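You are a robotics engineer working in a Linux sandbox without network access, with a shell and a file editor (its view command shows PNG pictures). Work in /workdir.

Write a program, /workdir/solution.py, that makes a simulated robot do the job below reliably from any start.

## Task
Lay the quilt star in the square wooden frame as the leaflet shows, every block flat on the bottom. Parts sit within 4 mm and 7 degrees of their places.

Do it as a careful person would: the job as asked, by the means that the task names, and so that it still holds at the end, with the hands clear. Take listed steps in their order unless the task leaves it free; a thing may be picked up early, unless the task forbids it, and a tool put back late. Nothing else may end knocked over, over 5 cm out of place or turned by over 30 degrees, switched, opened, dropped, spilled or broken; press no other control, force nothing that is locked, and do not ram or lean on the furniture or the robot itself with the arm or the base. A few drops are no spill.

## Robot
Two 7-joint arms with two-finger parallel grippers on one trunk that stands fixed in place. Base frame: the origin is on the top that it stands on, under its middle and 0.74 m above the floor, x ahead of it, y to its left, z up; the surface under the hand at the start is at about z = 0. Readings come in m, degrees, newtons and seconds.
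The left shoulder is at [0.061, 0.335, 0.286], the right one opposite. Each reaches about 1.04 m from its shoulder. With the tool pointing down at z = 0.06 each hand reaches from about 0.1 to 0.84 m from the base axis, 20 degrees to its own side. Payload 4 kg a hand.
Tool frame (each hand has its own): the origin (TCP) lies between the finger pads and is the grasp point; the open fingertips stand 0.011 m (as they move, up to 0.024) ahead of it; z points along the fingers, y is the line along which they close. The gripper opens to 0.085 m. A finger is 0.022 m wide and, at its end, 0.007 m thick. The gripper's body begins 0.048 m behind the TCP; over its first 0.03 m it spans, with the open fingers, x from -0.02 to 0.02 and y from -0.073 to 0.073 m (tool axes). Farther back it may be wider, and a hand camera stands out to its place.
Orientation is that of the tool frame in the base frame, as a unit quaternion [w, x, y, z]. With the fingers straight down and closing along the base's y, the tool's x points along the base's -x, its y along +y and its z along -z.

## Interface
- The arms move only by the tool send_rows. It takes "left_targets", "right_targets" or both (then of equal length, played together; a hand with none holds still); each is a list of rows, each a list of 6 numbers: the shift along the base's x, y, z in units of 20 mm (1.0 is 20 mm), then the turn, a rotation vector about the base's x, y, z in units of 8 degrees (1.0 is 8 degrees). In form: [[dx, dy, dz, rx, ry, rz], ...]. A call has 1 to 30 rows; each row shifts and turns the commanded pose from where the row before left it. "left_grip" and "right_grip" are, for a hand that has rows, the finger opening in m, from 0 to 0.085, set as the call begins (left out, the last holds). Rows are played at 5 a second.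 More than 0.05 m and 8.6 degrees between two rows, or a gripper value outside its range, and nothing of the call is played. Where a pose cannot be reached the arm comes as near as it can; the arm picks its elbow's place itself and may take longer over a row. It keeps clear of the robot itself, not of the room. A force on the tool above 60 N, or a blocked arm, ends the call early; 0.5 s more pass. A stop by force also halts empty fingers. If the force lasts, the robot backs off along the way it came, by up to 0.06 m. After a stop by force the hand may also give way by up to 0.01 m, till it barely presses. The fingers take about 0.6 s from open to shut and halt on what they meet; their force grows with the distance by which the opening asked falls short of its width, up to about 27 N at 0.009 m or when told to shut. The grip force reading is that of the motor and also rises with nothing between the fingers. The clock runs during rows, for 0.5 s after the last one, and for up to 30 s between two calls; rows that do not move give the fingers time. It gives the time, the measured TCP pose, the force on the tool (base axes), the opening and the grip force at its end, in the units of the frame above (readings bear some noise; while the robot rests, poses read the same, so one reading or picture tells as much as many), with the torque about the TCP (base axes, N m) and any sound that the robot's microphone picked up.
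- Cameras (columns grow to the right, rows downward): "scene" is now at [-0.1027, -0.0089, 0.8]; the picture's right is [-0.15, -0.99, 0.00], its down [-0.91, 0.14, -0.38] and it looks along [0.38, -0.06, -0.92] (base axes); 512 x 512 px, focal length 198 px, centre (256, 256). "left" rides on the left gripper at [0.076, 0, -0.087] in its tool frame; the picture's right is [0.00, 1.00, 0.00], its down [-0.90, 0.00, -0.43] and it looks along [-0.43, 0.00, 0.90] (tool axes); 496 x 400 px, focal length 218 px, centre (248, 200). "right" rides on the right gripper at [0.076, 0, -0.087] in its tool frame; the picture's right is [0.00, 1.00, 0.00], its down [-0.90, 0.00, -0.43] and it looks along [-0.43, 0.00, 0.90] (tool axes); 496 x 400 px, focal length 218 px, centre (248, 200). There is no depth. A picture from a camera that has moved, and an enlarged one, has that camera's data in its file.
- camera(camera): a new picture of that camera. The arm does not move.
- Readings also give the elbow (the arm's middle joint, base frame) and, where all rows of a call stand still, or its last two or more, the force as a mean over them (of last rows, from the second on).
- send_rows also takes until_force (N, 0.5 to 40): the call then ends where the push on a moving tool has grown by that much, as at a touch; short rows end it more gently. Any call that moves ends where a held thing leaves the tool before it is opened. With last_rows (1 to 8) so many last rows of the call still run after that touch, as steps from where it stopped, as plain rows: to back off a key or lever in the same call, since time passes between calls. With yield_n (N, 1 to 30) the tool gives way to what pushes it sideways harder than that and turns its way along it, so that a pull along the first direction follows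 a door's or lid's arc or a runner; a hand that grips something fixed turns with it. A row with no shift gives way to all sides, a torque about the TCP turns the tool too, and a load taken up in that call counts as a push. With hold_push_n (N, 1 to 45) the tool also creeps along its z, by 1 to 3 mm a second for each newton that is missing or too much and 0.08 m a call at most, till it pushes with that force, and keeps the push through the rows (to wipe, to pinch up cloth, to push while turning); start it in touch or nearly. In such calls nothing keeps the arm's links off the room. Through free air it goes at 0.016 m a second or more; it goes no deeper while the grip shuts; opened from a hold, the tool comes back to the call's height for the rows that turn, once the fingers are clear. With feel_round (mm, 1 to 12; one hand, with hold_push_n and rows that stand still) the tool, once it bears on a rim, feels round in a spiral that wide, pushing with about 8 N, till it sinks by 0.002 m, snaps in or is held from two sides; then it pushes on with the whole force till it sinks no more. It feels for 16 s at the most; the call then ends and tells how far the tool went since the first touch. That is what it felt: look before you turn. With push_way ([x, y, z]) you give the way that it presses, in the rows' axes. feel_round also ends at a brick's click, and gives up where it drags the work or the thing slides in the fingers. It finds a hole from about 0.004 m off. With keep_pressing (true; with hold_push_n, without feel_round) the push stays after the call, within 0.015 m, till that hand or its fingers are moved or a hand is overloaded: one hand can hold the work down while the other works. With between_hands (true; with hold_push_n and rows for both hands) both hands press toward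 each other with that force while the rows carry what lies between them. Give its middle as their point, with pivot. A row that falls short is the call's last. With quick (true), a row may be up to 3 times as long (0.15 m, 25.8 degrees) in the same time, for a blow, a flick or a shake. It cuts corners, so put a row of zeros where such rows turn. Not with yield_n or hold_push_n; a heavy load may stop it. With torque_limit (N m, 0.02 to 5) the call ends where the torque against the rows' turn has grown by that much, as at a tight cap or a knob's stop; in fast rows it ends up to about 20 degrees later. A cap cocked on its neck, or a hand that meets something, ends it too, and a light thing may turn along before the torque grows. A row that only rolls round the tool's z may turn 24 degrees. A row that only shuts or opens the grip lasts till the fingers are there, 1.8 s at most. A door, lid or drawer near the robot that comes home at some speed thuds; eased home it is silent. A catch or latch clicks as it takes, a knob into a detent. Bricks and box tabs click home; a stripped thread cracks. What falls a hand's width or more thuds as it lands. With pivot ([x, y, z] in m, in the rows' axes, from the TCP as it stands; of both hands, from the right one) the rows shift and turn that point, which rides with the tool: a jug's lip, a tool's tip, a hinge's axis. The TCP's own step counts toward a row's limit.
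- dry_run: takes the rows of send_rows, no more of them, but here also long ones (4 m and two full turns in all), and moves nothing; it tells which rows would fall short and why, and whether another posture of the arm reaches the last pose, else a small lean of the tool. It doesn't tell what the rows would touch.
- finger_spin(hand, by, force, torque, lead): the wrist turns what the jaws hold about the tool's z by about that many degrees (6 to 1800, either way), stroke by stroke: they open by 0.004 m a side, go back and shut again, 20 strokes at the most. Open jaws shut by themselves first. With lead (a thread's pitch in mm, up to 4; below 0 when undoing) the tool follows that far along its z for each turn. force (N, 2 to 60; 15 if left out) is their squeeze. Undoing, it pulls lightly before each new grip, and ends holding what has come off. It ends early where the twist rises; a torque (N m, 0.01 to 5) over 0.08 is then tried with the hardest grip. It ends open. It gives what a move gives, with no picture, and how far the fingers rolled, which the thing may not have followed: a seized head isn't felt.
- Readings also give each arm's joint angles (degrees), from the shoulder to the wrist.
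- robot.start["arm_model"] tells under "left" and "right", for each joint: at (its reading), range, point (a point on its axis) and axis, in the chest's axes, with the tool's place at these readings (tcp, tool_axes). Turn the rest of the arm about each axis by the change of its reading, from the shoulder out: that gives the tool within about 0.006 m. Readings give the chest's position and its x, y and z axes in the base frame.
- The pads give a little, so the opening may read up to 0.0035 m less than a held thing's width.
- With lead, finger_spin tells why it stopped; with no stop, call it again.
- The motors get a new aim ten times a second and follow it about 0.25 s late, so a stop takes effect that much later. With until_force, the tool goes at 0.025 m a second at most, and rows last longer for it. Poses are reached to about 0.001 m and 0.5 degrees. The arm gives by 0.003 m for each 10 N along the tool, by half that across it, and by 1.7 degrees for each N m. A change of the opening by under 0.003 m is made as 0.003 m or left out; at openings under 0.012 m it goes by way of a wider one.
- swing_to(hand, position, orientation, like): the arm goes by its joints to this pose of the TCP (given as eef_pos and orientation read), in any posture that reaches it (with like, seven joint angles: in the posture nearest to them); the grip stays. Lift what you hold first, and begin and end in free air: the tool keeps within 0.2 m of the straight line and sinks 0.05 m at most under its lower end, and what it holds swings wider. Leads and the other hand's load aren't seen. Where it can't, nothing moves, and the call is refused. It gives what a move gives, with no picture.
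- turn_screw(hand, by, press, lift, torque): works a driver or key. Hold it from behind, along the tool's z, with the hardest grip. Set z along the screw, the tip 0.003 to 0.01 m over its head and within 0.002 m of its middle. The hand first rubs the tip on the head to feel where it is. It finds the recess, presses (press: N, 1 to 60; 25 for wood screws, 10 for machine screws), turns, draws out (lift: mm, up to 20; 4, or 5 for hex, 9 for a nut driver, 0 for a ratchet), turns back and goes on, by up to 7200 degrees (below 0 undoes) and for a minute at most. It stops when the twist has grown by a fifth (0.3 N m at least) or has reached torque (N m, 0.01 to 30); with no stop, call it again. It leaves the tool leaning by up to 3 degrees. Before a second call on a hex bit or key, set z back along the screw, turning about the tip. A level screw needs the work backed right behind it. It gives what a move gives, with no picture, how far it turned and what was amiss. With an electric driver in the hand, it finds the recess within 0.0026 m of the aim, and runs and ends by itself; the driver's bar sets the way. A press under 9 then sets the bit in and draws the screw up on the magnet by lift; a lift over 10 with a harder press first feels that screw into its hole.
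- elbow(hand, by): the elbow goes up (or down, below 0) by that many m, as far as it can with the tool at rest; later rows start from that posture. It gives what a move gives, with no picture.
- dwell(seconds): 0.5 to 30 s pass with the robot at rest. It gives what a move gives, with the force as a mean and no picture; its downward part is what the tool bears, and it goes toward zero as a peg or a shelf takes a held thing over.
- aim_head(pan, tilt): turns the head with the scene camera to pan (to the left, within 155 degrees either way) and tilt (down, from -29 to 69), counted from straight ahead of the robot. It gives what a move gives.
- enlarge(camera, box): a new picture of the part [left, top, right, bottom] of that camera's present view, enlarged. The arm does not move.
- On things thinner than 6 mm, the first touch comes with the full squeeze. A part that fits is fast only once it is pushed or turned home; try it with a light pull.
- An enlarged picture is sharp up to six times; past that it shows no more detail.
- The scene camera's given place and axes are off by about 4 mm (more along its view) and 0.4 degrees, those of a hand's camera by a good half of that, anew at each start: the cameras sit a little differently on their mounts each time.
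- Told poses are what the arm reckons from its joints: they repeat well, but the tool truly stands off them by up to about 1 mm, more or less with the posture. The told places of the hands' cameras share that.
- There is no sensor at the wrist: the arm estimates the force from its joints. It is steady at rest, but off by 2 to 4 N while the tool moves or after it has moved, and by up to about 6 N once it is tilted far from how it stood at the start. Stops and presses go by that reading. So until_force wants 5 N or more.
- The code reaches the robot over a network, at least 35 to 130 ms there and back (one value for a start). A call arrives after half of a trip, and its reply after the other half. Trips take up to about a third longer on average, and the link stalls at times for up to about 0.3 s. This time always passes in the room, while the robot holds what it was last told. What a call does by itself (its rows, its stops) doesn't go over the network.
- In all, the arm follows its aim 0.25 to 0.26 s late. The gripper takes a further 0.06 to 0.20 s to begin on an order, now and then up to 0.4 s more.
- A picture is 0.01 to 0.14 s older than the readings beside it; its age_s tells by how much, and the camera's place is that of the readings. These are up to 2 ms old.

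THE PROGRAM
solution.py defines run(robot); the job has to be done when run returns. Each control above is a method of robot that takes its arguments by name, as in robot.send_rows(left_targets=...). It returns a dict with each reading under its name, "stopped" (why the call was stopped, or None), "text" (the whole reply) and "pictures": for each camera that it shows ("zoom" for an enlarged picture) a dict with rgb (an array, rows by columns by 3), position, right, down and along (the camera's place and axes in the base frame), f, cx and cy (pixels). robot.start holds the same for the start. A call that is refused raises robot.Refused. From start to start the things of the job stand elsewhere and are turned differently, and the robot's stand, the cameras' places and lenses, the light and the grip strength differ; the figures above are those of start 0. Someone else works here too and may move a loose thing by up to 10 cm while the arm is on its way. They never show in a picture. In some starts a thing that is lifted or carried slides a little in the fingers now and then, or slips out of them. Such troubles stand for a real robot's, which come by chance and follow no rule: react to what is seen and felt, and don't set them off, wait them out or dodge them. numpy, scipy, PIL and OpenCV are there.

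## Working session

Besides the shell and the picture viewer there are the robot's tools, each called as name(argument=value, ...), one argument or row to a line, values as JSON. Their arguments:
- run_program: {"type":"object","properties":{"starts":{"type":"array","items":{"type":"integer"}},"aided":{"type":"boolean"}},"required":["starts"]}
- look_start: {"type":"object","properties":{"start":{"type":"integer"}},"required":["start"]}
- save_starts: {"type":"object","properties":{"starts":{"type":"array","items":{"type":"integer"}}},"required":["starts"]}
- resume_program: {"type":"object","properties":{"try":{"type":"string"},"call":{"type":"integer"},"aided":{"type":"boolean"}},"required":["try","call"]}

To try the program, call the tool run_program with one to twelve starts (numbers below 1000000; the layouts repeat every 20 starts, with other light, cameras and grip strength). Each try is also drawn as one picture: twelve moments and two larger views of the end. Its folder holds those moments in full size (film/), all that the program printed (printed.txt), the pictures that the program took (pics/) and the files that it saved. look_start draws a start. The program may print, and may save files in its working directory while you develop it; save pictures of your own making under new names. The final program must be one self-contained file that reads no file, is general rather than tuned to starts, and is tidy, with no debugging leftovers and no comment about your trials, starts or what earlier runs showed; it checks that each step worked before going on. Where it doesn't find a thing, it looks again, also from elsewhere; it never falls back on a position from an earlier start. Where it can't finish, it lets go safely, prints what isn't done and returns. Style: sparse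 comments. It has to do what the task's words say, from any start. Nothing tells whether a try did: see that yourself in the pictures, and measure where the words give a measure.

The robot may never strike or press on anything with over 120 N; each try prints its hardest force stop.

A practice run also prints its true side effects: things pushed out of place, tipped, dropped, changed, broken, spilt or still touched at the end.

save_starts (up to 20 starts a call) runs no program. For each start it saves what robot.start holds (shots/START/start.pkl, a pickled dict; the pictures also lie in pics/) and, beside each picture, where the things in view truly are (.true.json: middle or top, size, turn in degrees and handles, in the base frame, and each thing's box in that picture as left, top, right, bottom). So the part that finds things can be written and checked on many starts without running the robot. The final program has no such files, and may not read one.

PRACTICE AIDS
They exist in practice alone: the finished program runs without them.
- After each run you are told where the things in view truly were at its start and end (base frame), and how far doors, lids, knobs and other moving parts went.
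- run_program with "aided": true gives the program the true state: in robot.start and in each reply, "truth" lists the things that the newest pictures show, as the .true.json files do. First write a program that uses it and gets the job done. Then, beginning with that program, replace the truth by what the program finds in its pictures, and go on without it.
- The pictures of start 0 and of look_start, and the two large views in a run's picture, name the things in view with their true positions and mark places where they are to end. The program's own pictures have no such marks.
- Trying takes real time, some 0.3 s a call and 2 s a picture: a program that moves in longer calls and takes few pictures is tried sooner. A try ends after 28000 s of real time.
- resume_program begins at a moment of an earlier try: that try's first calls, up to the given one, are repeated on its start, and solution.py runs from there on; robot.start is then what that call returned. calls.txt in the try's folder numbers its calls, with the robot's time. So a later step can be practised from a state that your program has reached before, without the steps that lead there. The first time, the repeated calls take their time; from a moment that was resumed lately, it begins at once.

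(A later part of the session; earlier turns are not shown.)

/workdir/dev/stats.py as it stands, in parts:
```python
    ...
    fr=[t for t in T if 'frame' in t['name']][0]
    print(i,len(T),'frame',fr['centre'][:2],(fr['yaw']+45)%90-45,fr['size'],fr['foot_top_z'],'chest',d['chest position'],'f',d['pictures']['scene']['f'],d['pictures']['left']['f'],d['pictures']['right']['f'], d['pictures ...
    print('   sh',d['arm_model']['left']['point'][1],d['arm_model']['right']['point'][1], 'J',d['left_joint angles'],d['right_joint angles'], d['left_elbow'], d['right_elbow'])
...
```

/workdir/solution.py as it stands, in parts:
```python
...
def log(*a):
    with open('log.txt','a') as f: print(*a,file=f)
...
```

View /tmp/m.png

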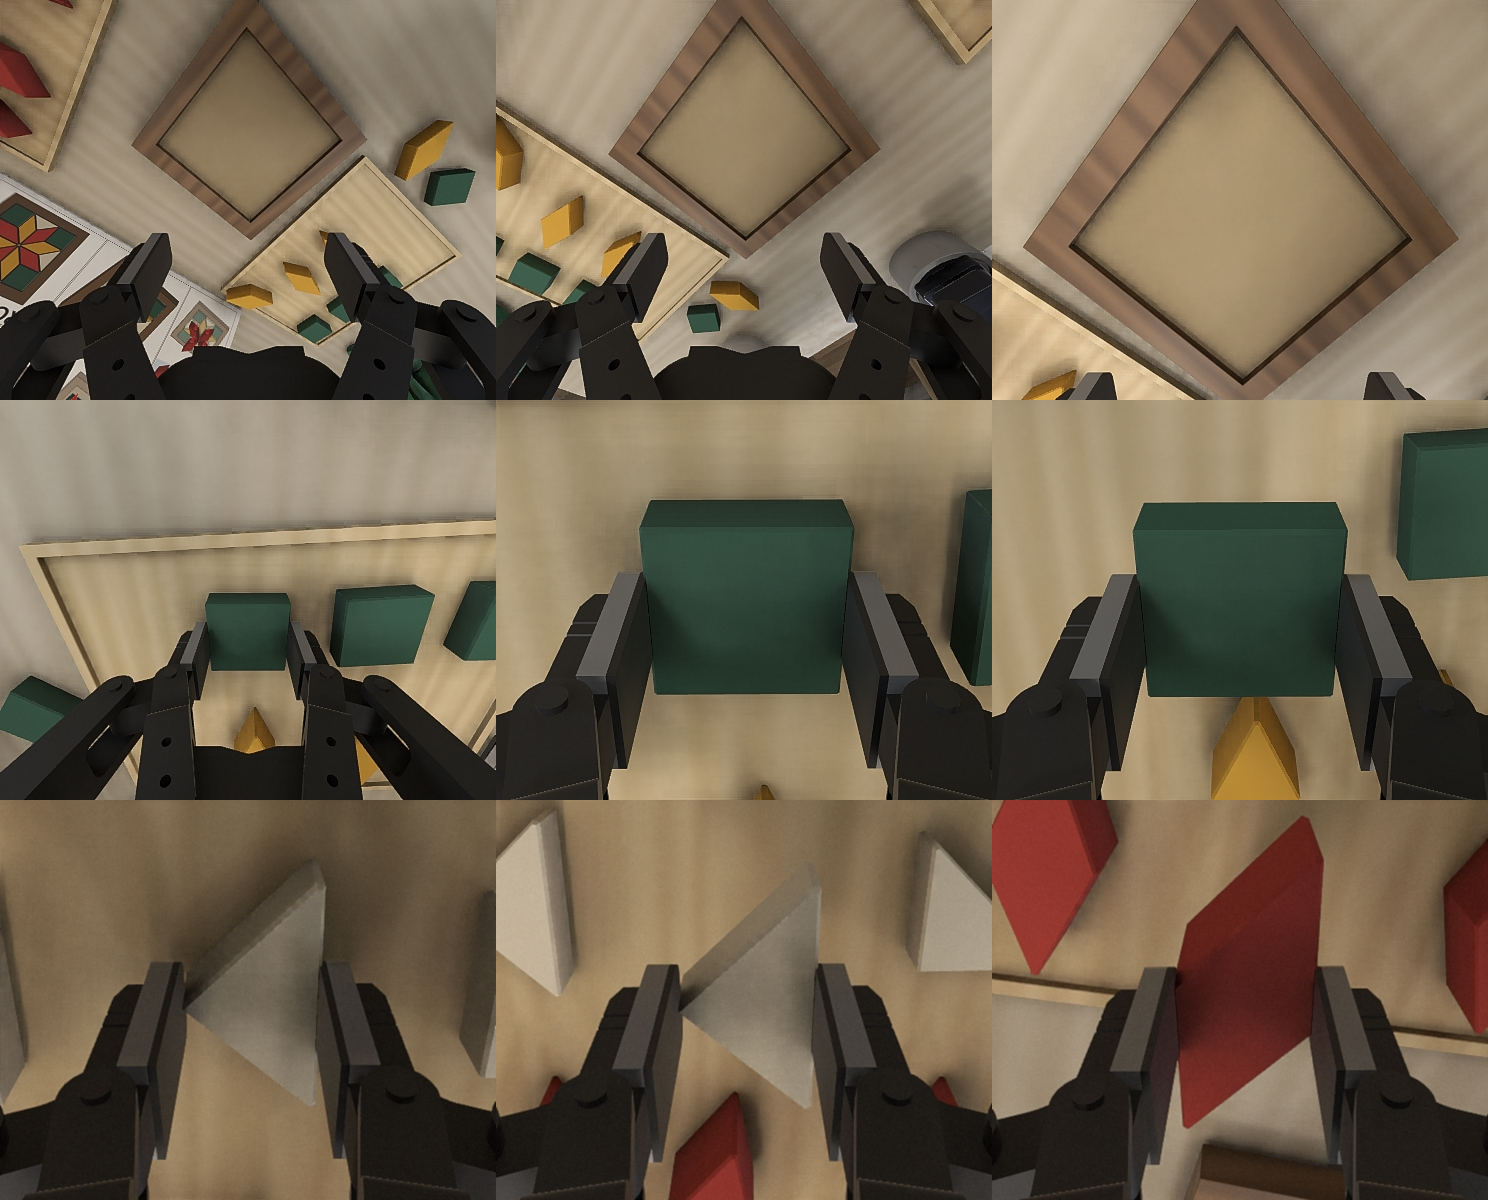

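```bash
cd /workdir && mkdir -p src && cat > src/a_geometry.py <<'EOF'
"""Lays the quilt star of the leaflet in the wooden frame."""
import itertools

import cv2
import numpy as np
from scipy import ndimage
from scipy.spatial import ConvexHull
from scipy.spatial.transform import Rotation

MM = 0.001
UP = np.array([0.0, 0.0, 1.0])

# ---------------------------------------------------------------- the parts

SIDE = 45 * MM
CHAMFER = 0.7 * MM
FRAME_HALF, OPENING_HALF = 100 * MM, 78.8 * MM
FRAME_FLOOR, FRAME_RIM, TRAY_FLOOR = 14 * MM, 22 * MM, 6 * MM
ORDER = ("square", "triangle", "yellow", "red")
HEIGHT = {"square": 17 * MM, "triangle": 17 * MM, "yellow": 25 * MM, "red": 33 * MM, "frame": FRAME_RIM}
SYMMETRY = {"square": 90, "triangle": 360, "yellow": 180, "red": 180, "frame": 90}

_DIAMOND = [(39.3, -0.95), (39.3, 0.95), (0, 17.22), (-39.3, 0.95), (-39.3, -0.95), (0, -17.22)]
_SQUARE = [(1, -1), (1, 1), (-1, 1), (-1, -1)]
OUTLINE = {
    "square": np.array(_SQUARE) * SIDE / 2,
    "triangle": np.array([(29.9, -15.91), (29.9, -14.0), (0, 15.91), (-29.9, -14.0), (-29.9, -15.91)]) * MM,
    "yellow": np.array(_DIAMOND) * MM,
    "red": np.array(_DIAMOND) * MM,
    "frame": np.array(_SQUARE) * FRAME_HALF,
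}


def turn(degrees, axis=UP):
    return Rotation.from_rotvec(np.radians(degrees) * np.asarray(axis, float)).as_matrix()


def wrap(degrees, period=360):
    return (degrees + period / 2) % period - period / 2


def heading(degrees):
    return np.array([np.cos(np.radians(degrees)), np.sin(np.radians(degrees)), 0.0])


def bearing(vector):
    return np.degrees(np.arctan2(vector[1], vector[0]))


def spacing(a, b):
    return np.hypot(a[0] - b[0], a[1] - b[1])


def at_height(point, z):
    return np.array([point[0], point[1], z])


def outward_normals(outline):
    edges = np.roll(outline, -1, 0) - outline
    return np.stack([edges[:, 1], -edges[:, 0]], 1) / np.linalg.norm(edges, axis=1)[:, None]


def inset(outline, by):
    after = outward_normals(outline)
    before = np.roll(after, 1, 0)
    return outline - by * (after + before) / (1 + (after * before).sum(1))[:, None]


def ring(outline, z):
    return np.column_stack([outline, np.full(len(outline), z)])


class Shape:
    """A convex body about its own middle."""

    def __init__(self, corners):
        self.corners = np.asarray(corners, float)
        self.planes = np.unique(ConvexHull(self.corners).equations.round(6), axis=0)
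        self.radius = np.linalg.norm(self.corners, axis=1).max()

    @classmethod
    def prism(cls, outline, height, chamfer):
        top, cap = height / 2, inset(outline, chamfer)
        return cls(np.vstack([ring(cap, top), ring(outline, top - chamfer),
                              ring(outline, chamfer - top), ring(cap, -top)]))

    @classmethod
    def box(cls, xs, ys, zs):
        return cls(list(itertools.product(xs, ys, zs)))


SHAPE = {kind: Shape.prism(OUTLINE[kind], HEIGHT[kind], 0.0 if kind == "frame" else CHAMFER) for kind in OUTLINE}
WALL = Shape.box((OPENING_HALF, FRAME_HALF), (-FRAME_HALF, FRAME_HALF), (-FRAME_RIM / 2, FRAME_RIM / 2))


class Body:
    """A shape at a pose."""

    def __init__(self, kind, pos, rot, shape=None):
        self.kind, self.shape = kind, shape or SHAPE[kind]
        self.pos, self.rot = np.array(pos, float), np.array(rot, float)

    @classmethod
    def flat(cls, kind, place, yaw, floor):
        return cls(kind, at_height(place, floor + HEIGHT[kind] / 2), turn(yaw))

    @property
    def yaw(self):
        return bearing(self.rot[:, 0])

    @property
    def tilt(self):
        return np.degrees(np.arccos(min(1.0, abs(self.rot[2, 2]))))

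    @property
    def corners(self):
        return self.world(self.shape.corners)

    @property
    def top(self):
        return self.corners[:, 2].max()

    @property
    def foot(self):
        return self.corners[:, 2].min()

    def world(self, points):
        return np.asarray(points) @ self.rot.T + self.pos

    def local(self, points):
        return (np.asarray(points) - self.pos) @ self.rot

    def moved(self, shift, rotvec=(0, 0, 0)):
        return Body(self.kind, self.pos + shift, Rotation.from_rotvec(rotvec).as_matrix() @ self.rot, self.shape)

    def into(self, pos, rot):
        """This body as seen from the axes (pos, rot)."""
        return Body(self.kind, rot.T @ (self.pos - pos), rot.T @ self.rot, self.shape)

    def out_of(self, pos, rot):
        return Body(self.kind, rot @ self.pos + pos, rot @ self.rot, self.shape)

    def distance(self, points):
        """A lower bound of each point's distance from the body, below zero inside it."""
        planes = self.shape.planes
        return (self.local(points) @ planes[:, :3].T + planes[:, 3]).max(-1)

    def hides(self, eye, points, margin):
        planes = self.shape.planes
        start = planes[:, :3] @ self.local(eye) + planes[:, 3] - margin
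        rate = self.local(points) @ planes[:, :3].T + planes[:, 3] - margin - start
        with np.errstate(divide="ignore", invalid="ignore"):
            crossing = -start / rate
        enters = np.where(rate < 0, crossing, 0).max(1).clip(0)
        leaves = np.where(rate >= 0, crossing, 1).min(1).clip(None, 1)
        return enters < leaves


def walls(frame):
    return [Body("wall", frame.pos, frame.rot @ turn(angle), WALL) for angle in (0, 90, 180, 270)]
EOF
cat > src/b_vision.py <<'EOF'


# ---------------------------------------------------------------- seeing

def colour_score(kind, rgb):
    """Grows with how much a colour is like that of the kind."""
    red, green, blue = np.moveaxis(np.log(rgb + 6.0), -1, 0)
    warm, gold = red - green, green - blue
    if kind == "square":
        return -warm
    if kind == "yellow":
        return gold
    if kind == "red":
        return warm - 0.5 * gold
    if kind == "triangle":
        return 0.5 * green - np.abs(warm) - np.abs(gold)
    return warm - green


class View:
    """A picture, its camera, and the parts of the hand that stand in its way."""

    def __init__(self, picture, screens=()):
        self.rgb = cv2.GaussianBlur(np.asarray(picture["rgb"], np.float32), (0, 0), 0.6)
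        self.eye = np.array(picture["position"], float)
        left, _, right = np.linalg.svd(np.array([picture["right"], picture["down"], picture["along"]], float).T)
        self.axes = left @ right
        self.focal = float(picture["f"])
        self.centre = np.array([picture["cx"], picture["cy"]], float)
        self.size = np.array(self.rgb.shape[1::-1])
        self.screens = list(screens)

    def correct(self, error):
        """Applies a shift and a small turn of the camera, both in its own axes."""
        self.eye = self.eye + self.axes @ error[:3]
        self.axes = self.axes @ Rotation.from_rotvec(error[3:]).as_matrix()
        return self

    def project(self, points):
        seen = (np.asarray(points) - self.eye) @ self.axes
        return self.centre + self.focal * seen[..., :2] / np.maximum(seen[..., 2:], 1e-3)

    def unproject(self, pixel, z):
        ray = self.axes @ np.append((np.asarray(pixel) - self.centre) / self.focal, 1.0)
        return self.eye + ray * (z - self.eye[2]) / min(ray[2], -1e-3)

    def scale(self, points):
        """Pixels to the metre."""
        return self.focal / np.maximum((np.asarray(points) - self.eye) @ self.axes[:, 2], 1e-3)

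    def sample(self, pixels):
        grid = (np.asarray(pixels) - 0.5).astype(np.float32)
        return cv2.remap(self.rgb, grid[..., 0], grid[..., 1], cv2.INTER_CUBIC,
                         borderMode=cv2.BORDER_REPLICATE).clip(0, 255)

    def shows(self, points, others=(), margin=0.0):
        pixels = self.project(points)
        clear = ((pixels > 4) & (pixels < self.size - 4)).all(1)
        for body in self.screens:
            clear &= ~body.hides(self.eye, points, 0.0)
        for body in others:
            clear &= ~body.hides(self.eye, points, margin)
        return clear


def contour_corners(body, view):
    """The corners of a body's outline in a view, in the body's axes. A cream side face hardly shows."""
    corners = body.shape.corners
    if body.kind == "triangle" and body.tilt < 30:
        side = np.sign(body.rot[2, 2])
        corners = ring(inset(OUTLINE["triangle"], CHAMFER / 2), side * (HEIGHT["triangle"] - CHAMFER) / 2)
    pixels = view.project(body.world(corners)).astype(np.float32)
    return corners[cv2.convexHull(pixels, clockwise=False, returnPoints=False).ravel()]


def contour_points(body, view, step=5.0):
    corners = contour_corners(body, view)
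    pixels = view.project(body.world(corners))
    lengths = np.linalg.norm(np.roll(pixels, -1, 0) - pixels, axis=1)
    step = max(min(step, lengths.sum() / 48), min(lengths.sum(), 4000) / 200)
    points, normals = [np.zeros((0, 3))], [np.zeros((0, 2))]
    for a, b, length, normal in zip(corners, np.roll(corners, -1, 0), lengths, outward_normals(pixels)):
        count = min(int(length / step), 200)
        if count >= 2:
            shares = (np.arange(count) + 1) / (count + 1)
            points.append(a + shares[:, None] * (b - a))
            normals.append(np.tile(normal, (count, 1)))
    return np.vstack(points), np.vstack(normals)


class Edges:
    """Where a body's outline is found in a view, within `reach` of where it should be."""

    def __init__(self, body, view, reach, others=()):
        self.view = view
        points, normals = contour_points(body, view)
        world = body.world(points)
        lifted = world + 2.5 * MM * (view.eye - world) / np.linalg.norm(view.eye - world, axis=1)[:, None]
        clear = view.shows(lifted, others, 0.3 * MM)
        self.share_in_view = clear.mean() if len(clear) else 0.0
        self.tried = int(clear.sum())
        points, normals, world = points[clear], normals[clear], world[clear]
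        found, offsets = np.zeros(0, bool), np.zeros(0)
        pixels = view.project(world)
        if self.tried:
            span = np.clip(reach * view.scale(world), 2.0, 40.0)
            found, offsets = self._search(body.kind, pixels, normals, span)
        self.points, self.normals = points[found], normals[found]
        self.pixels = (pixels + offsets[:, None] * normals)[found]

    def _search(self, kind, pixels, normals, span):
        half = int(2 * span.max()) + 8
        steps = np.arange(-half, half + 1) / 2
        colours = self.view.sample(pixels[:, None] + steps[None, :, None] * normals[:, None])
        score = colour_score(kind, colours)
        drop = np.zeros_like(score)
        drop[:, 3:-3] = score[:, :-6] - score[:, 6:]
        nearness = np.where(np.abs(steps) <= span[:, None], 1 - 0.5 * (steps / span[:, None]) ** 2, 0)
        best = (np.minimum(drop, 0.3 + 0.2 * drop) * nearness).argmax(1).clip(8, len(steps) - 9)
        rows = np.arange(len(best))[:, None]
        window = colours[rows, best[:, None] + np.arange(-6, 7)]
        contrast = window[:, 2] - window[:, -3]
        slope = np.einsum("ijk,ik->ij", window[:, :-2] - window[:, 2:], contrast)
        peak = 2 + slope[:, 2:-2].argmax(1)
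        before, at, after = (slope[rows[:, 0], peak + k] for k in (-1, 0, 1))
        vertex = (0.5 * (before - after) / np.minimum(before - 2 * at + after, -1e-6)).clip(-0.5, 0.5)
        strong = drop[rows[:, 0], best] > (0.05 if kind == "triangle" else 0.12)
        return strong, steps[best] + (peak - 5 + vertex) / 2

    def misfit(self, body):
        """In metres, across the outline."""
        world = body.world(self.points)
        return ((self.view.project(world) - self.pixels) * self.normals).sum(1) / self.view.scale(world)


def least_squares(residuals, start, spread, noise):
    """Robust Gauss-Newton; `spread` tells how far from zero each unknown may plausibly lie."""
    spread = np.asarray(spread, float)
    free = np.flatnonzero(spread)
    x = np.array(start, float)
    for _ in range(4):
        r = residuals(x) / noise
        slopes = np.stack([(residuals(x + 1e-5 * np.eye(len(x))[k]) / noise - r) / 1e-5 for k in free], 1)
        weighted = slopes.T / (1 + r ** 2) / 4
        stiffness = spread[free] ** -2.0
        x[free] -= np.linalg.solve(weighted @ slopes + np.diag(stiffness), weighted @ r + stiffness * x[free])
    return x


LYING = (0.02, 0.02, 0, 0, 0, 0.5)
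LYING_AT_ANY_HEIGHT = (0.02, 0.02, 0.02, 0, 0, 0.5)
ANY_POSE = (0.02, 0.02, 0.02, 0.3, 0.3, 0.5)


def fit(body, views, spread=LYING, reach=4 * MM, others=(), axes=np.eye(3)):
    """Moves a body onto its outline. Returns it, the share of the outline that agrees, and the share in view."""
    def posed(x):
        return body.moved(axes @ x[:3], axes @ x[3:])

    x = np.zeros(6)
    grain = max(1 / view.scale(body.pos) for view in views)
    for share in (1, 0.6, 0.3, 0.2):
        edges = [Edges(posed(x), view, max(share * reach, 1.2 * MM), others) for view in views]
        if sum(len(e.points) for e in edges) < 8:
            return body, 0.0, max(e.share_in_view for e in edges)
        noise = max(0.25 * MM, 0.3 * grain, 0.25 * share * reach)
        x = least_squares(lambda y: np.concatenate([e.misfit(posed(y)) for e in edges]), x, spread, noise)
    tolerance = max(0.7 * MM, 0.8 * grain)
    agreeing = sum((np.abs(e.misfit(posed(x))) < tolerance).sum() for e in edges)
    return posed(x), agreeing / sum(e.tried for e in edges), max(e.share_in_view for e in edges)


def colour_mask(kind, view):
    logs = np.log(cv2.GaussianBlur(view.rgb, (0, 0), 0.7) + 6.0)
    warm, gold = logs[..., 0] - logs[..., 1], logs[..., 1] - logs[..., 2]
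    if kind == "square":
        return warm < -0.16
    if kind == "yellow":
        return (gold > 0.58) & (warm < 0.55) & (warm > 0.1)
    if kind == "red":
        return (warm > 0.6) & (gold < 0.45)
    raise ValueError(kind)
EOF
cat > dev/lib.py <<'EOF'
import json, glob, os, numpy as np
from PIL import Image
_src=''.join(open(f).read() for f in sorted(glob.glob('/workdir/src/[a-z]_*.py')))
exec(compile(_src,'sol','exec'))
def load(path):
    p=json.load(open(path.replace('.png','.json')))
    p['rgb']=np.array(Image.open(path).convert('RGB'))
    return p
def truth(s):
    T=json.load(open(f'/workdir/shots/{s%20}/pics/000_scene.true.json'))['things']
    out=[]
    for t in T:
        k=[k for k in ('frame','square','triangle','yellow','red') if k in t['name']]
        if k: out.append(Body.flat(k[0],t['centre'],t['yaw'],t['foot_top_z'][0]))
    return out
def overlay(view,bodies,scale=1,col=(0,255,255),im=None):
    if im is None: im=cv2.resize(view.rgb.clip(0,255).astype(np.uint8),None,fx=scale,fy=scale,interpolation=cv2.INTER_CUBIC)
    for b in bodies:
        px=view.project(b.world(contour_corners(b,view)))*scale-0.5
        cv2.polylines(im,[np.round(px.clip(-1e4,1e4)*16).astype(np.int32)],True,col,1,cv2.LINE_AA,4)
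    return im
def mont(ims,cols,out='/tmp/m.png'):
    w=max(i.shape[1] for i in ims); h=max(i.shape[0] for i in ims)
    W=np.zeros((h*((len(ims)+cols-1)//cols),w*cols,3),np.uint8)
    for j,im in enumerate(ims): W[(j//cols)*h:(j//cols)*h+im.shape[0],(j%cols)*w:(j%cols)*w+im.shape[1]]=im
    Image.fromarray(W).save(out)
EOF
cat > dev/t1.py <<'EOF'
import sys; sys.path.insert(0,'/workdir/dev')
from lib import *
import time
for s in (1,3,5,12,19):
    T=truth(s); fr=T[0]
    for h in ('left','right'):
        fs=sorted(glob.glob(f'/workdir/runs/008_start{s}/pics/*_{h}.png'))[1:4]
        o=[]
        for f in fs:
            v=View(load(f)); t=time.time()
            b,q,sh=fit(fr,[v],LYING_AT_ANY_HEIGHT,reach=8*MM)
            o.append(f"{np.round((b.pos-fr.pos)*1e3,1)} {wrap(b.yaw-fr.yaw):.2f} q{q:.2f}")
        print(s,h,' | '.join(o), round(time.time()-t,3))
EOF
python3 dev/t1.py
```

```text
1 left [-0.9 -1.4  0.5] 0.37 q0.95 | [ 0.  -1.4  0.4] 0.34 q0.95 | [-0.6 -0.7  0.5] 0.31 q1.00 0.007
1 right [ 2.5 -0.6  0.9] 0.61 q0.98 | [-1.4  2.8  0.5] 0.65 q1.00 | [-5.  -1.   0.7] 0.56 q0.97 0.007
3 left [1.6 1.1 2. ] -0.54 q1.00 | [-1.9  2.3  2.3] -0.60 q1.00 | [-3.5 -0.3  2.2] -0.57 q0.99 0.007
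3 right [0.6 3.3 0.3] -0.43 q1.00 | [-1.8  3.  -0.3] -0.52 q1.00 | [-1.7  0.7 -0.2] -0.49 q1.00 0.008
5 left [ 0.3 -1.   0.8] -0.42 q0.95 | [ 0.5 -0.4  0.8] -0.51 q0.95 | [ 0.2 -0.3  0.4] -0.50 q1.00 0.007
5 right [ 0.9 -2.   0.3] -0.29 q0.95 | [ 0.2  0.8 -0.3] -0.37 q1.00 | [-2.4  0.3 -0.4] -0.38 q0.96 0.007
12 left [-2.4 -5.7  1.5] -0.29 q0.97 | [ 4.6 -2.9  1.5] -0.29 q1.00 | [2.4 4.3 2. ] -0.23 q0.99 0.007
12 right [1.  1.5 0.1] -0.22 q0.98 | [-2.   1.  -0.1] -0.20 q1.00 | [-1.6 -1.8 -0.1] -0.26 q1.00 0.008
19 left [ 1.1  0.4 -2.7] -0.11 q0.98 | [-0.9 -0.6 -3.2] -0.23 q0.99 | [ 0.6 -2.7 -2.7] -0.23 q0.97 0.007
19 right [-0.1 -2.5 -1.1] -0.21 q0.96 | [ 0.9 -1.8 -0.4] -0.31 q0.94 | [ 0.4 -1.  -0.8] -0.23 q0.96 0.007
```

```bash
cd /workdir && python3 - <<'EOF'
s=open('src/b_vision.py').read()
s=s[:s.index('def colour_mask')]
s+='''def calibrate(frame, views):
    """The error of a hand camera's mount from several views of the frame, and the frame itself."""
    fits = [fit(frame, [view], LYING_AT_ANY_HEIGHT, 15 * MM) for view in views]
    if min(agreement for _, agreement, _ in fits) < 0.6:
        return None, frame
    edges = [Edges(body, view, 1.5 * MM) for (body, _, _), view in zip(fits, views)]
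    told = [(view.eye, view.axes) for view in views]

    def residuals(x):
        parts = []
        for e, (eye, axes), wobble in zip(edges, told, x[9:].reshape(-1, 6)):
            e.view.eye, e.view.axes = eye, axes
            e.view.correct(x[:6] + wobble)
            parts.append(e.misfit(frame.moved([x[6], x[7], 0], [0, 0, x[8]])))
        return np.concatenate(parts)

    spread = [3 * MM] * 3 + [0.004] * 3 + [0.02, 0.02, 0.1] + ([0.3 * MM] * 3 + [0.0005] * 3) * len(views)
    x = np.zeros(len(spread))
    for noise in (5 * MM, 1 * MM, 0.3 * MM):
        x = least_squares(residuals, x, spread, noise)
    return x[:6], frame.moved([x[6], x[7], 0], [0, 0, x[8]])


def colour_masks(kind, view):
    """Guesses at which pixels are of the kind."""
    logs = np.log(cv2.GaussianBlur(view.rgb, (0, 0), 0.7) + 6.0)
    warm, gold = logs[..., 0] - logs[..., 1], logs[..., 1] - logs[..., 2]
    if kind == "square":
        return [warm < -0.16]
    if kind == "yellow":
        return [(gold > 0.58) & (warm < 0.55) & (warm > 0.1)]
    if kind == "red":
        return [(warm > 0.6) & (gold < 0.45)]
    if kind == "frame":
        return [(logs[..., 1] < level) & (warm > 0.12) & (warm < 0.55) & (gold > 0.05) & (gold < 0.5)
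                for level in np.arange(4.2, 5.0, 0.08)]
    pale = (np.abs(warm) < 0.25) & (np.abs(gold) < 0.3)
    return [pale & (logs[..., 2] > level) for level in np.arange(4.6, 5.5, 0.06)]


def best_match(blob, origin, view, rests):
    """The pose, out of the given rests at any yaw and place, whose outline covers a blob best."""
    rows, columns = np.nonzero(blob)
    middle = origin + np.array([columns.mean(), rows.mean()]) + 0.5
    span = rests[0].shape.radius * view.scale(view.unproject(middle, rests[0].pos[2]))
    shrink = min(1.0, 20 / span)
    half = int(1.4 * span * shrink) + 3
    small = cv2.resize(blob.astype(np.float32), None, fx=shrink, fy=shrink, interpolation=cv2.INTER_AREA)
    small = cv2.copyMakeBorder(small, half, half, half, half, cv2.BORDER_CONSTANT, value=0)
    best = (-1.0, None)
    for rest in rests:
        place = view.unproject(middle, rest.pos[2])
        for yaw in np.arange(0, SYMMETRY[rest.kind] if rest.tilt < 1 else 360, 7.5):
            body = Body(rest.kind, place, turn(yaw) @ rest.rot)
            outline = (view.project(body.world(contour_corners(body, view))) - middle) * shrink + half
            stamp = np.zeros((2 * half + 1, 2 * half + 1), np.uint8)
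            cv2.fillConvexPoly(stamp, np.round(outline * 16).astype(np.int32), 1, shift=4)
            rim = cv2.dilate(stamp, np.ones((5, 5), np.uint8)) - stamp
            template = stamp / stamp.sum() - 0.4 * rim / max(rim.sum(), 1)
            _, score, _, at = cv2.minMaxLoc(cv2.matchTemplate(small, template.astype(np.float32), cv2.TM_CCORR))
            if score > best[0]:
                pixel = origin + (np.array(at) + 0.5) / shrink
                best = (score, Body(rest.kind, view.unproject(pixel, rest.pos[2]), body.rot))
    return best


def detect(kind, view, floor=TRAY_FLOOR / 2, wanted=None, others=()):
    """All things of a kind that lie flat in a view, as (body, agreement), the surest first."""
    rest = Body.flat(kind, (0, 0), 0, floor)
    found, tried = [], []
    for mask in colour_masks(kind, view):
        mask = cv2.morphologyEx(mask.astype(np.uint8), cv2.MORPH_OPEN, np.ones((3, 3), np.uint8))
        count, labels, stats, middles = cv2.connectedComponentsWithStats(mask)
        for label in 1 + np.flatnonzero(stats[1:, 4] > 30):
            place = view.unproject(middles[label] + 0.5, rest.pos[2])
            if spacing(place, view.eye) > 1.5 * view.eye[2] + 0.1 or (wanted and not wanted(place)):
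                continue
            left, top, width, height = stats[label, :4]
            blob = labels[top:top + height, left:left + width] == label
            if kind == "frame":
                blob = cv2.fillConvexPoly(blob.astype(np.uint8), cv2.convexHull(cv2.findNonZero(blob.astype(np.uint8))), 1) > 0
            guess = Body.flat(kind, place, 0, floor)
            area = cv2.contourArea(view.project(guess.world(contour_corners(guess, view))).astype(np.float32))
            size = blob.sum() / max(area, 1)
            single = kind in ("triangle", "frame")
            if not 0.45 < size < (1.7 if single else 5):
                continue
            if single and any(spacing(place, p) < 4 * MM and abs(size - s) < 0.12 for p, s in tried):
                continue
            tried.append((place, size))
            for _ in range(1 if single else 4):
                if blob.sum() < 0.4 * area:
                    break
                score, body = best_match(blob, np.array([left, top]), view, [rest])
                if score < 0.45:
                    break
                spread = (0.02, 0.02, 0.004, 0, 0, 0.5)
                body, agreement, in_view = fit(body, [view], spread, 0.15 * body.shape.radius, others)
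                if in_view > 0.5:
                    found.append((body, agreement))
                outline = view.project(body.corners) - (left, top)
                stamp = cv2.fillConvexPoly(np.zeros(blob.shape, np.uint8), cv2.convexHull(outline.astype(np.int32)), 1)
                blob = blob & (cv2.dilate(stamp, np.ones((3, 3), np.uint8)) == 0)
    kept = []
    for body, agreement in sorted(found, key=lambda item: -item[1]):
        if all(spacing(body.pos, other.pos) > 15 * MM for other, _ in kept):
            kept.append((body, agreement))
    return kept
'''
open('src/b_vision.py','w').write(s)
EOF
cat > dev/t2.py <<'EOF'
import sys; sys.path.insert(0,'/workdir/dev')
from lib import *
import time
np.set_printoptions(precision=1,suppress=True,linewidth=200)
for s in (1,3,5,12,19):
    T=truth(s); fr=T[0]
    for h in ('left','right'):
        fs=sorted(glob.glob(f'/workdir/runs/008_start{s}/pics/*_{h}.png'))[1:4]
        t=time.time()
        e,b=calibrate(fr,[View(load(f)) for f in fs])
        o=[]
        for f in fs:
            c,q,sh=fit(b,[View(load(f)).correct(e)],LYING)
            o.append(f"{(c.pos-b.pos)[:2]*1e3} {wrap(c.yaw-b.yaw):.2f} q{q:.2f}")
        print(s,h,e[:3]*1e3,np.round(np.degrees(e[3:])*10,1),(b.pos-fr.pos)[:2]*1e3,round(wrap(b.yaw-fr.yaw),2),' | '.join(o),round(time.time()-t,2))
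for s in (1,3,5,7,12,19):
    T=truth(s)
    fs=sorted(glob.glob(f'/workdir/runs/008_start{s}/pics/*_zoom.png'))[:3]
    t=time.time()
    for k in ('frame',)+ORDER:
        o=[]
        for f in fs:
            for b,q in detect(k,View(load(f)),0 if k=='frame' else 0.003):
                m=min([x for x in T if x.kind==k],key=lambda x:spacing(x.pos,b.pos))
                d=spacing(m.pos,b.pos)*1e3
                o.append(f"{d:.0f}/{wrap(b.yaw-m.yaw,SYMMETRY[k]):.0f}/{q:.2f}" + (f"@{b.pos[0]:.2f},{b.pos[1]:.2f}" if d>25 else ''))
        print(s,k,' '.join(o))
    print(round(time.time()-t,2))
EOF
python3 dev/t2.py
```

```text
1 left [-0.1  1.   0.7] [1.6 0.5 0.3] [-0.6 -1.1] 0.33 [-0.1  0.1] 0.03 q0.96 | [ 0.2 -0. ] -0.00 q0.95 | [-0.1 -0.1] -0.03 q1.00 0.14
1 right [1.  2.3 1.9] [-0.3  2.   0.9] [-1.3 -0.8] 0.61 [0. 0.] -0.00 q0.97 | [-0. -0.] 0.03 q1.00 | [-0.  0.] -0.06 q0.97 0.14
3 left [ 0.7 -2.5  1. ] [1.  0.7 0.3] [-1.   0.2] -0.56 [0.2 0.1] 0.03 q1.00 | [-0.1 -0.3] -0.02 q1.00 | [-0.1  0.2] -0.00 q0.99 0.13
3 right [ 1.  -1.1 -0.3] [-1.5  1.1  0.5] [-0.6  2. ] -0.48 [-0.   0.1] 0.06 q1.00 | [ 0.1 -0. ] -0.05 q1.00 | [-0.1 -0. ] -0.01 q1.00 0.14
5 left [0.2 0.7 0.8] [ 1.6  0.  -0. ] [ 0.3 -0.6] -0.47 [-0.  -0.1] 0.04 q0.96 | [-0.   0.2] -0.03 q0.95 | [ 0.1 -0.1] -0.01 q1.00 0.14
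5 right [-0.5  1.   0.5] [-1.7  1.2  0.6] [-0.8 -0.8] -0.37 [ 0. -0.] 0.04 q0.91 | [-0.1  0. ] -0.00 q0.99 | [0. 0.] -0.01 q0.98 0.14
12 left [1.8 1.8 3.3] [-4.1 -0.1 -0.1] [-0.  -0.7] -0.27 [-0.  -0.1] -0.01 q0.98 | [-0.1 -0. ] -0.01 q1.00 | [0.  0.1] 0.01 q0.98 0.14
12 right [ 1.9 -1.7 -0.5] [-2.4  0.2 -0. ] [-0.3 -0.1] -0.23 [0. 0.] 0.00 q0.98 | [ 0. -0.] 0.02 q1.00 | [-0.1 -0. ] -0.03 q1.00 0.13
19 left [-0.4 -0.2 -3.2] [-0.3 -1.  -0.4] [ 0.8 -1.1] -0.18 [0.  0.1] 0.08 q0.97 | [-0.1  0.1] -0.06 q0.98 | [0.1 0.1] -0.08 q1.00 0.13
19 right [ 0.1  0.8 -0.5] [ 0.4 -1.5 -0.7] [ 0.2 -1.7] -0.25 [-0.  -0.1] 0.04 q0.93 | [-0.   0.1] -0.04 q0.94 | [ 0. -0.] 0.00 q0.95 0.14
1 frame 89/-2/0.20@0.31,0.13 204/-26/0.08@0.28,0.25 35/28/0.08@0.30,0.08 1/0/0.88 21/0/0.62 169/4/0.30@0.44,0.15 266/-7/0.09@0.30,-0.22 193/38/0.05@0.42,0.20 331/2/0.16@0.31,-0.28
1 square 4/-0/1.00 2/0/1.00 2/0/1.00 3/-0/0.80
1 triangle 552/86/0.57@0.19,0.25 709/41/0.49@0.37,0.39 470/-135/0.49@0.56,0.14 810/-91/0.48@0.09,0.49 572/-79/0.44@0.61,0.23 436/165/0.43@0.56,0.11 721/54/0.33@0.50,0.40 781/90/0.27@0.11,0.47 618/124/0.24@0.37,0.30 599/-33/0.18@0.30,0.29 745/-8/0.00@0.60,0.41 758/124/0.00@0.32,0.45 754/124/0.00@0.29,0.45 751/124/0.00@0.27,0.45 762/-49/0.00@0.05,0.43 501/-4/0.50@0.36,0.18 469/-130/0.49@0.56,0.14 149/143/0.49@0.62,-0.27 157/-46/0.46@0.63,-0.32 63/-3/0.46@0.38,-0.26 323/87/0.45@0.62,-0.03 200/-99/0.43@0.61,-0.17 55/1/0.40@0.44,-0.28 129/2/0.35@0.52,-0.20 169/-2/0.33@0.33,-0.15 14/-137/0.32 500/129/0.30@0.27,0.20 136/-55/0.29@0.36,-0.19 506/128/0.23@0.25,0.20 101/147/0.07@0.18,-0.22 345/-4/0.00@0.33,0.03 372/26/0.00@0.30,0.06 344/138/0.00@0.12,0.02 120/-8/0.00@0.56,-0.24 239/-8/0.00@0.51,-0.08 227/-8/0.00@0.48,-0.09 220/-169/0.00@0.42,-0.10 221/-50/0.00@0.37,-0.10 5/0/1.00 2/-0/0.98 3/0/0.93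 5/1/0.91 157/-46/0.50@0.63,-0.32 59/134/0.48@0.27,-0.35 149/143/0.46@0.62,-0.27 210/80/0.45@0.62,-0.17 58/-2/0.41@0.38,-0.27 153/-157/0.39@0.60,-0.40 52/133/0.37@0.25,-0.35 58/0/0.35@0.44,-0.28 115/2/0.33@0.52,-0.21 138/-55/0.31@0.36,-0.19 40/135/0.26@0.23,-0.34 264/28/0.21@0.13,-0.54 120/-0/0.17@0.59,-0.28 229/-8/0.00@0.62,-0.50 216/-1/0.00@0.60,-0.50 170/-1/0.00@0.57,-0.46 116/-8/0.00@0.46,-0.44 136/-4/0.00@0.43,-0.46 108/-4/0.00@0.39,-0.43 221/-50/0.00@0.37,-0.10 218/-94/0.00@0.32,-0.10 347/67/0.00@0.50,-0.67
1 yellow 4/0/1.00 3/0/1.00 1/0/0.95 2/-0/0.93 2/-0/0.95 27/-46/0.35@0.40,0.23
1 red 4/-1/1.00 4/0/1.00 3/0/1.00 68/11/0.91@0.47,-0.20 4/-1/1.00 4/0/1.00 3/0/1.00 68/11/0.93@0.47,-0.20
4.75
3 frame 396/37/0.13@0.10,0.17 5/-0/0.97 303/24/0.06@0.27,-0.33
3 square 5/-0/1.00 5/-0/1.00 4/0/0.95 5/-0/0.75 5/-0/1.00
3 triangle 582/-74/0.52@0.62,0.14 556/-89/0.47@0.23,0.18 649/-90/0.43@0.36,0.28 494/100/0.41@0.60,0.06 571/-92/0.37@0.38,0.20 916/54/0.36@0.45,0.54 608/89/0.35@0.54,0.20 872/-82/0.23@0.06,0.46 459/-25/0.21@0.51,0.06 465/-7/0.17@0.52,0.05 887/-29/0.00@0.11,0.49 516/-89/0.00@0.06,0.07 421/1/0.00@0.27,0.05 573/-96/0.00@0.32,0.20 551/-96/0.00@0.26,0.18 903/-66/0.00@0.23,0.53 582/-74/0.52@0.62,0.14 220/85/0.47@0.62,-0.26 490/101/0.47@0.58,0.05 100/-70/0.44@0.30,-0.28 166/-99/0.42@0.45,-0.25 322/91/0.42@0.60,-0.13 577/-92/0.41@0.38,0.21 339/-101/0.40@0.60,-0.11 116/-100/0.36@0.39,-0.27 106/-103/0.25@0.31,-0.27 122/-9/0.24@0.46,-0.30 518/-92/0.15@0.27,0.15 246/-89/0.00@0.29,-0.13 179/135/0.00@0.18,-0.25 207/-157/0.00@0.47,-0.21 331/135/0.00@0.06,-0.13 409/-82/0.00@0.27,0.04 578/-89/0.00@0.32,0.21 553/-89/0.00@0.26,0.18 9/0/0.98 9/-0/0.91 11/-0/0.89 12/-0/0.87 153/-177/0.53@0.62,-0.39 44/-2/0.51@0.36,-0.44 329/91/0.48@0.62,-0.13 51/-3/0.48@0.39,-0.36 165/-40/0.46@0.64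,-0.43 321/91/0.44@0.60,-0.13 56/130/0.43@0.25,-0.37 219/85/0.43@0.62,-0.26 63/80/0.41@0.30,-0.42 169/67/0.40@0.61,-0.51 160/36/0.35@0.25,-0.23 64/-53/0.35@0.22,-0.36 62/-95/0.33@0.32,-0.43 155/-100/0.33@0.45,-0.27 158/175/0.33@0.62,-0.47 57/81/0.30@0.28,-0.35 41/-101/0.30@0.29,-0.37 54/3/0.30@0.44,-0.38 24/-97/0.28 56/124/0.26@0.27,-0.39 155/66/0.24@0.43,-0.25 59/-3/0.24@0.34,-0.44 50/-97/0.22@0.37,-0.34 214/4/0.22@0.60,-0.59 185/-104/0.11@0.21,-0.23 297/-52/0.00@0.47,-0.11 123/135/0.00@0.31,-0.51 98/135/0.00@0.26,-0.51 127/-2/0.00@0.34,-0.53 103/-180/0.00@0.47,-0.53 108/0/0.00@0.44,-0.52 116/5/0.00@0.39,-0.53 133/8/0.00@0.59,-0.36 104/8/0.00@0.55,-0.35 197/128/0.00@0.16,-0.23 86/45/0.00@0.18,-0.50
3 yellow 7/0/1.00 5/0/1.00 4/-0/0.98 7/0/0.91 6/0/1.00 5/0/1.00 4/0/0.93 7/0/0.91
3 red 19/45/0.33 21/46/0.33 21/45/0.32 91/-48/0.25@0.50,-0.30 11/0/1.00 9/-0/1.00 8/-0/1.00 83/-3/0.91@0.49,-0.31
5.52
5 frame 64/0/0.37@0.37,0.09 309/10/0.10@0.33,0.34 89/-34/0.08@0.40,0.10 308/-19/0.07@0.12,0.24 217/-12/0.06@0.44,0.22 236/-7/0.05@0.46,0.23 8/-0/0.87 15/-0/0.61 261/7/0.22@0.31,-0.23 267/12/0.51@0.31,-0.24 307/12/0.33@0.30,-0.28
5 square 6/0/1.00 5/0/1.00 6/0/1.00 6/1/0.93
5 triangle 452/-177/0.50@0.56,0.12 603/48/0.41@0.38,0.31 522/45/0.36@0.27,0.21 506/45/0.35@0.27,0.20 529/46/0.31@0.25,0.22 471/-50/0.30@0.56,0.14 714/-170/0.26@0.18,0.40 603/41/0.20@0.32,0.30 563/19/0.15@0.14,0.24 729/-120/0.11@0.36,0.43 748/48/0.00@0.61,0.42 748/40/0.00@0.32,0.45 9/0/0.96 478/-87/0.54@0.38,0.18 450/-173/0.54@0.56,0.12 474/-83/0.49@0.56,0.14 176/-40/0.48@0.63,-0.28 351/96/0.42@0.60,-0.00 206/-91/0.40@0.59,-0.17 523/46/0.38@0.27,0.22 328/-90/0.38@0.62,-0.04 507/47/0.35@0.29,0.20 499/48/0.33@0.45,0.20 487/-179/0.18@0.19,0.17 217/2/0.00@0.09,-0.15 247/2/0.00@0.06,-0.13 437/-42/0.00@0.41,0.14 10/1/0.98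 10/0/0.96 9/1/0.93 10/1/0.91 175/-40/0.46@0.63,-0.28 169/76/0.44@0.61,-0.40 232/44/0.41@0.63,-0.17 203/-91/0.38@0.58,-0.17 153/-4/0.13@0.19,-0.17 98/6/0.00@0.49,-0.42 140/-2/0.00@0.39,-0.45 128/-0/0.00@0.34,-0.44 142/6/0.00@0.57,-0.23 386/28/0.00@0.63,-0.67 186/-6/0.00@0.11,-0.17 353/-99/0.00@0.49,-0.68 162/84/0.00@0.17,-0.46
5 yellow 8/1/1.00 8/0/1.00 6/-0/1.00 8/0/0.95 27/-45/0.37@0.41,0.23 11/-50/0.29
5 red 10/1/1.00 10/0/1.00 9/1/1.00 86/-2/0.89@0.48,-0.21 10/0/1.00 10/0/1.00 9/1/1.00 86/-2/0.91@0.48,-0.21
3.43
7 frame 289/-5/0.21@0.26,0.18 7/-0/0.97 286/-2/0.50@0.26,0.17 47/0/0.47@0.34,-0.15 92/-0/0.32@0.34,-0.19 31/-23/0.10@0.35,-0.13
7 square 10/1/1.00 10/0/1.00 10/-0/1.00 8/1/1.00
7 triangle 738/-108/0.49@0.33,0.30 992/127/0.36@0.39,0.55 936/-82/0.25@0.14,0.50 1007/-19/0.22@0.49,0.55 724/-19/0.20@0.21,0.29 755/140/0.20@0.43,0.30 637/-33/0.18@0.32,0.20 532/-19/0.00@0.07,0.07 788/38/0.00@0.55,0.31 521/-59/0.43@0.53,0.04 266/121/0.43@0.62,-0.28 347/-51/0.38@0.52,-0.14 632/-14/0.24@0.40,0.19 498/161/0.00@0.43,0.04 641/-19/0.00@0.26,0.21 721/45/0.00@0.54,0.24 7/0/1.00 7/-0/1.00 6/-0/0.98 170/165/0.60@0.61,-0.47 169/12/0.59@0.59,-0.40 185/9/0.49@0.60,-0.39 146/62/0.49@0.58,-0.46 361/48/0.49@0.45,-0.11 185/-9/0.46@0.60,-0.56 169/-28/0.46@0.60,-0.51 381/130/0.41@0.52,-0.10 175/-175/0.36@0.57,-0.36 173/-146/0.35@0.59,-0.56 350/-52/0.33@0.53,-0.14 197/-0/0.24@0.62,-0.41 80/46/0.24@0.36,-0.53 213/42/0.17@0.62,-0.58 53/-133/0.17@0.42,-0.52 114/-10/0.00@0.26,-0.56 295/-26/0.00@0.13,-0.16 279/-26/0.00@0.11,-0.19 363/161/0.00@0.07,-0.12 32/65/0.00@0.16,-0.46
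7 yellow 9/1/1.00 9/0/1.00 8/0/0.98 10/0/0.95 10/1/1.00 9/0/1.00 8/0/1.00 10/0/0.95
7 red 112/77/1.00@0.42,-0.36 6/0/1.00 5/-0/1.00 4/1/0.69
3.75
12 frame 2/-0/0.68 28/-13/0.18@0.46,-0.03 244/45/0.11@0.33,-0.26 288/22/0.09@0.30,-0.29
12 square 4/0/1.00 4/0/1.00 4/0/0.98 2/-0/0.95 2/-0/1.00
12 triangle 707/-96/0.49@0.50,0.35 469/89/0.49@0.57,0.10 455/-92/0.46@0.62,0.07 565/-86/0.45@0.62,0.18 437/134/0.38@0.56,0.07 953/-11/0.38@0.45,0.59 618/-37/0.28@0.37,0.26 761/-6/0.27@0.51,0.40 836/148/0.26@0.05,0.43 691/-37/0.24@0.36,0.33 775/-3/0.16@0.54,0.41 466/166/0.00@0.09,0.05 460/54/0.00@0.36,0.10 776/-14/0.00@0.61,0.40 765/152/0.00@0.55,0.40 751/-44/0.00@0.37,0.39 761/-44/0.00@0.32,0.41 761/-44/0.00@0.29,0.40 775/-44/0.00@0.27,0.42 599/10/0.59@0.44,0.24 470/72/0.53@0.62,0.08 147/135/0.52@0.61,-0.32 469/88/0.51@0.57,0.10 594/105/0.45@0.37,0.24 309/79/0.43@0.61,-0.08 321/-113/0.42@0.60,-0.06 294/-100/0.36@0.59,-0.09 439/131/0.35@0.57,0.07 197/75/0.15@0.35,-0.16 223/-30/0.13@0.18,-0.18 227/-36/0.00@0.20,-0.16 430/-44/0.00@0.12,0.02 117/-6/0.00@0.56,-0.28 116/-6/0.00@0.52,-0.26 272/144/0.00@0.09,-0.21 496/144/0.00@0.05,0.06 436/-51/0.00@0.30,0.08 437/-36/0.00@0.27,0.08 568/-36/0.00@0.18,0.19 5/0/1.00 3/0/1.00 2/1/1.00 3/-0/0.98 14/136/0.62 164/12/0.54@0.63,-0.41 158/-52/0.48@0.63,-0.37 149/138/0.46@0.62,-0.32 158/-165/0.46@0.60,-0.45 57/-33/0.33@0.26,-0.35 74/-27/0.28@0.25,-0.35 93/87/0.26@0.22,-0.34 121/-12/0.22@0.58,-0.32 167/2/0.00@0.57,-0.49 243/-44/0.00@0.13,-0.20
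12 yellow 5/0/1.00 5/0/1.00 4/0/1.00 5/0/0.91 5/0/1.00 5/-0/1.00 4/0/1.00 5/0/0.91
12 red 61/1/1.00@0.44,-0.26 4/0/1.00 3/0/1.00 29/45/0.32@0.22,-0.25 61/1/1.00@0.44,-0.26 4/0/1.00 3/1/1.00 3/0/1.00
4.59
19 frame 2/0/0.91 190/-4/0.27@0.43,0.20 212/-4/0.25@0.43,0.23 41/28/0.08@0.33,0.08 3/0/0.79 130/-4/0.46@0.43,0.12 143/-4/0.28@0.43,0.14 330/-5/0.21@0.52,-0.22 238/0/0.05@0.24,-0.18 520/-4/0.05@0.30,-0.48
19 square 7/0/1.00 7/0/1.00 7/0/0.98 8/1/0.91 138/-13/0.31@0.47,0.55 148/37/0.28@0.35,0.56 152/14/0.20@0.42,0.57 193/-25/0.20@0.47,0.61
19 triangle 667/-0/0.51@0.52,0.35 742/-87/0.49@0.36,0.44 538/-46/0.41@0.40,0.23 496/-155/0.41@0.56,0.17 388/128/0.36@0.57,0.06 652/-3/0.34@0.36,0.34 744/-98/0.31@0.29,0.44 766/178/0.29@0.04,0.43 740/-153/0.20@0.04,0.40 716/176/0.13@0.17,0.41 644/-9/0.11@0.27,0.34 491/156/0.00@0.47,0.18 487/179/0.00@0.40,0.18 964/-37/0.00@0.61,0.64 758/38/0.00@0.59,0.43 456/-10/0.00@0.06,0.11 805/-4/0.00@0.31,0.50 808/-2/0.00@0.28,0.50 17/-134/0.93 172/3/0.63@0.63,-0.26 18/-0/0.59 151/-168/0.57@0.62,-0.30 577/-155/0.55@0.55,0.26 537/-46/0.52@0.40,0.23 500/-42/0.44@0.56,0.17 236/-56/0.38@0.57,-0.10 174/-178/0.37@0.61,-0.22 388/128/0.36@0.57,0.06 220/-61/0.00@0.46,-0.09 484/-1/0.00@0.44,0.18 486/-1/0.00@0.41,0.18 157/-2/0.00@0.17,-0.17 475/-2/0.00@0.26,0.17 171/-2/0.00@0.15,-0.17 445/-10/0.00@0.12,0.12 470/170/0.00@0.17,0.16 15/-134/0.67 17/-134/0.65 172/4/0.63@0.63,-0.26 1/1/0.60 21/-135/0.52 175/-179/0.44@0.61,-0.22 197/35/0.31@0.63,-0.20 167/33/0.13@0.59,-0.42 72/158/0.00@0.47,-0.39 88/38/0.00@0.43,-0.40 217/-2/0.00@0.10,-0.15 246/-2/0.00@0.08,-0.13 261/-2/0.00@0.06,-0.13 207/-160/0.00@0.05,-0.33
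19 yellow 6/1/0.98 5/1/0.98 5/1/0.95 8/0/0.95
19 red 1/1/1.00 1/1/1.00 1/1/0.93 74/-2/0.91@0.48,-0.19 1/1/1.00 1/1/1.00 1/0/0.98 75/-2/0.95@0.48,-0.19
3.91
```

```bash
cd /workdir && cat > dev/t3.py <<'EOF'
import sys; sys.path.insert(0,'/workdir/dev')
from lib import *
ims=[];ims2=[]
for s in (7,12,19):
    f=sorted(glob.glob(f'/workdir/runs/008_start{s}/pics/*_zoom.png'))[2]
    v=View(load(f))
    T=[b for b in truth(s) if b.kind=='triangle']
    c=v.project(np.mean([b.pos for b in T],0)).astype(int)
    sl=(slice(max(c[1]-160,0),c[1]+160),slice(max(c[0]-110,0),c[0]+110))
    im=load(f)['rgb'][sl]; ims.append(cv2.resize(im,None,fx=2,fy=2,interpolation=cv2.INTER_CUBIC)[:520])
    sc=colour_score('triangle',v.rgb)[sl]; g=np.clip((sc-1.7)*255,0,255).astype(np.uint8)
    ims2.append(cv2.resize(np.dstack([g]*3),None,fx=2,fy=2)[:520])
mont(ims+ims2,3)
EOF
python3 dev/t3.py
```

```text
(no output)
```

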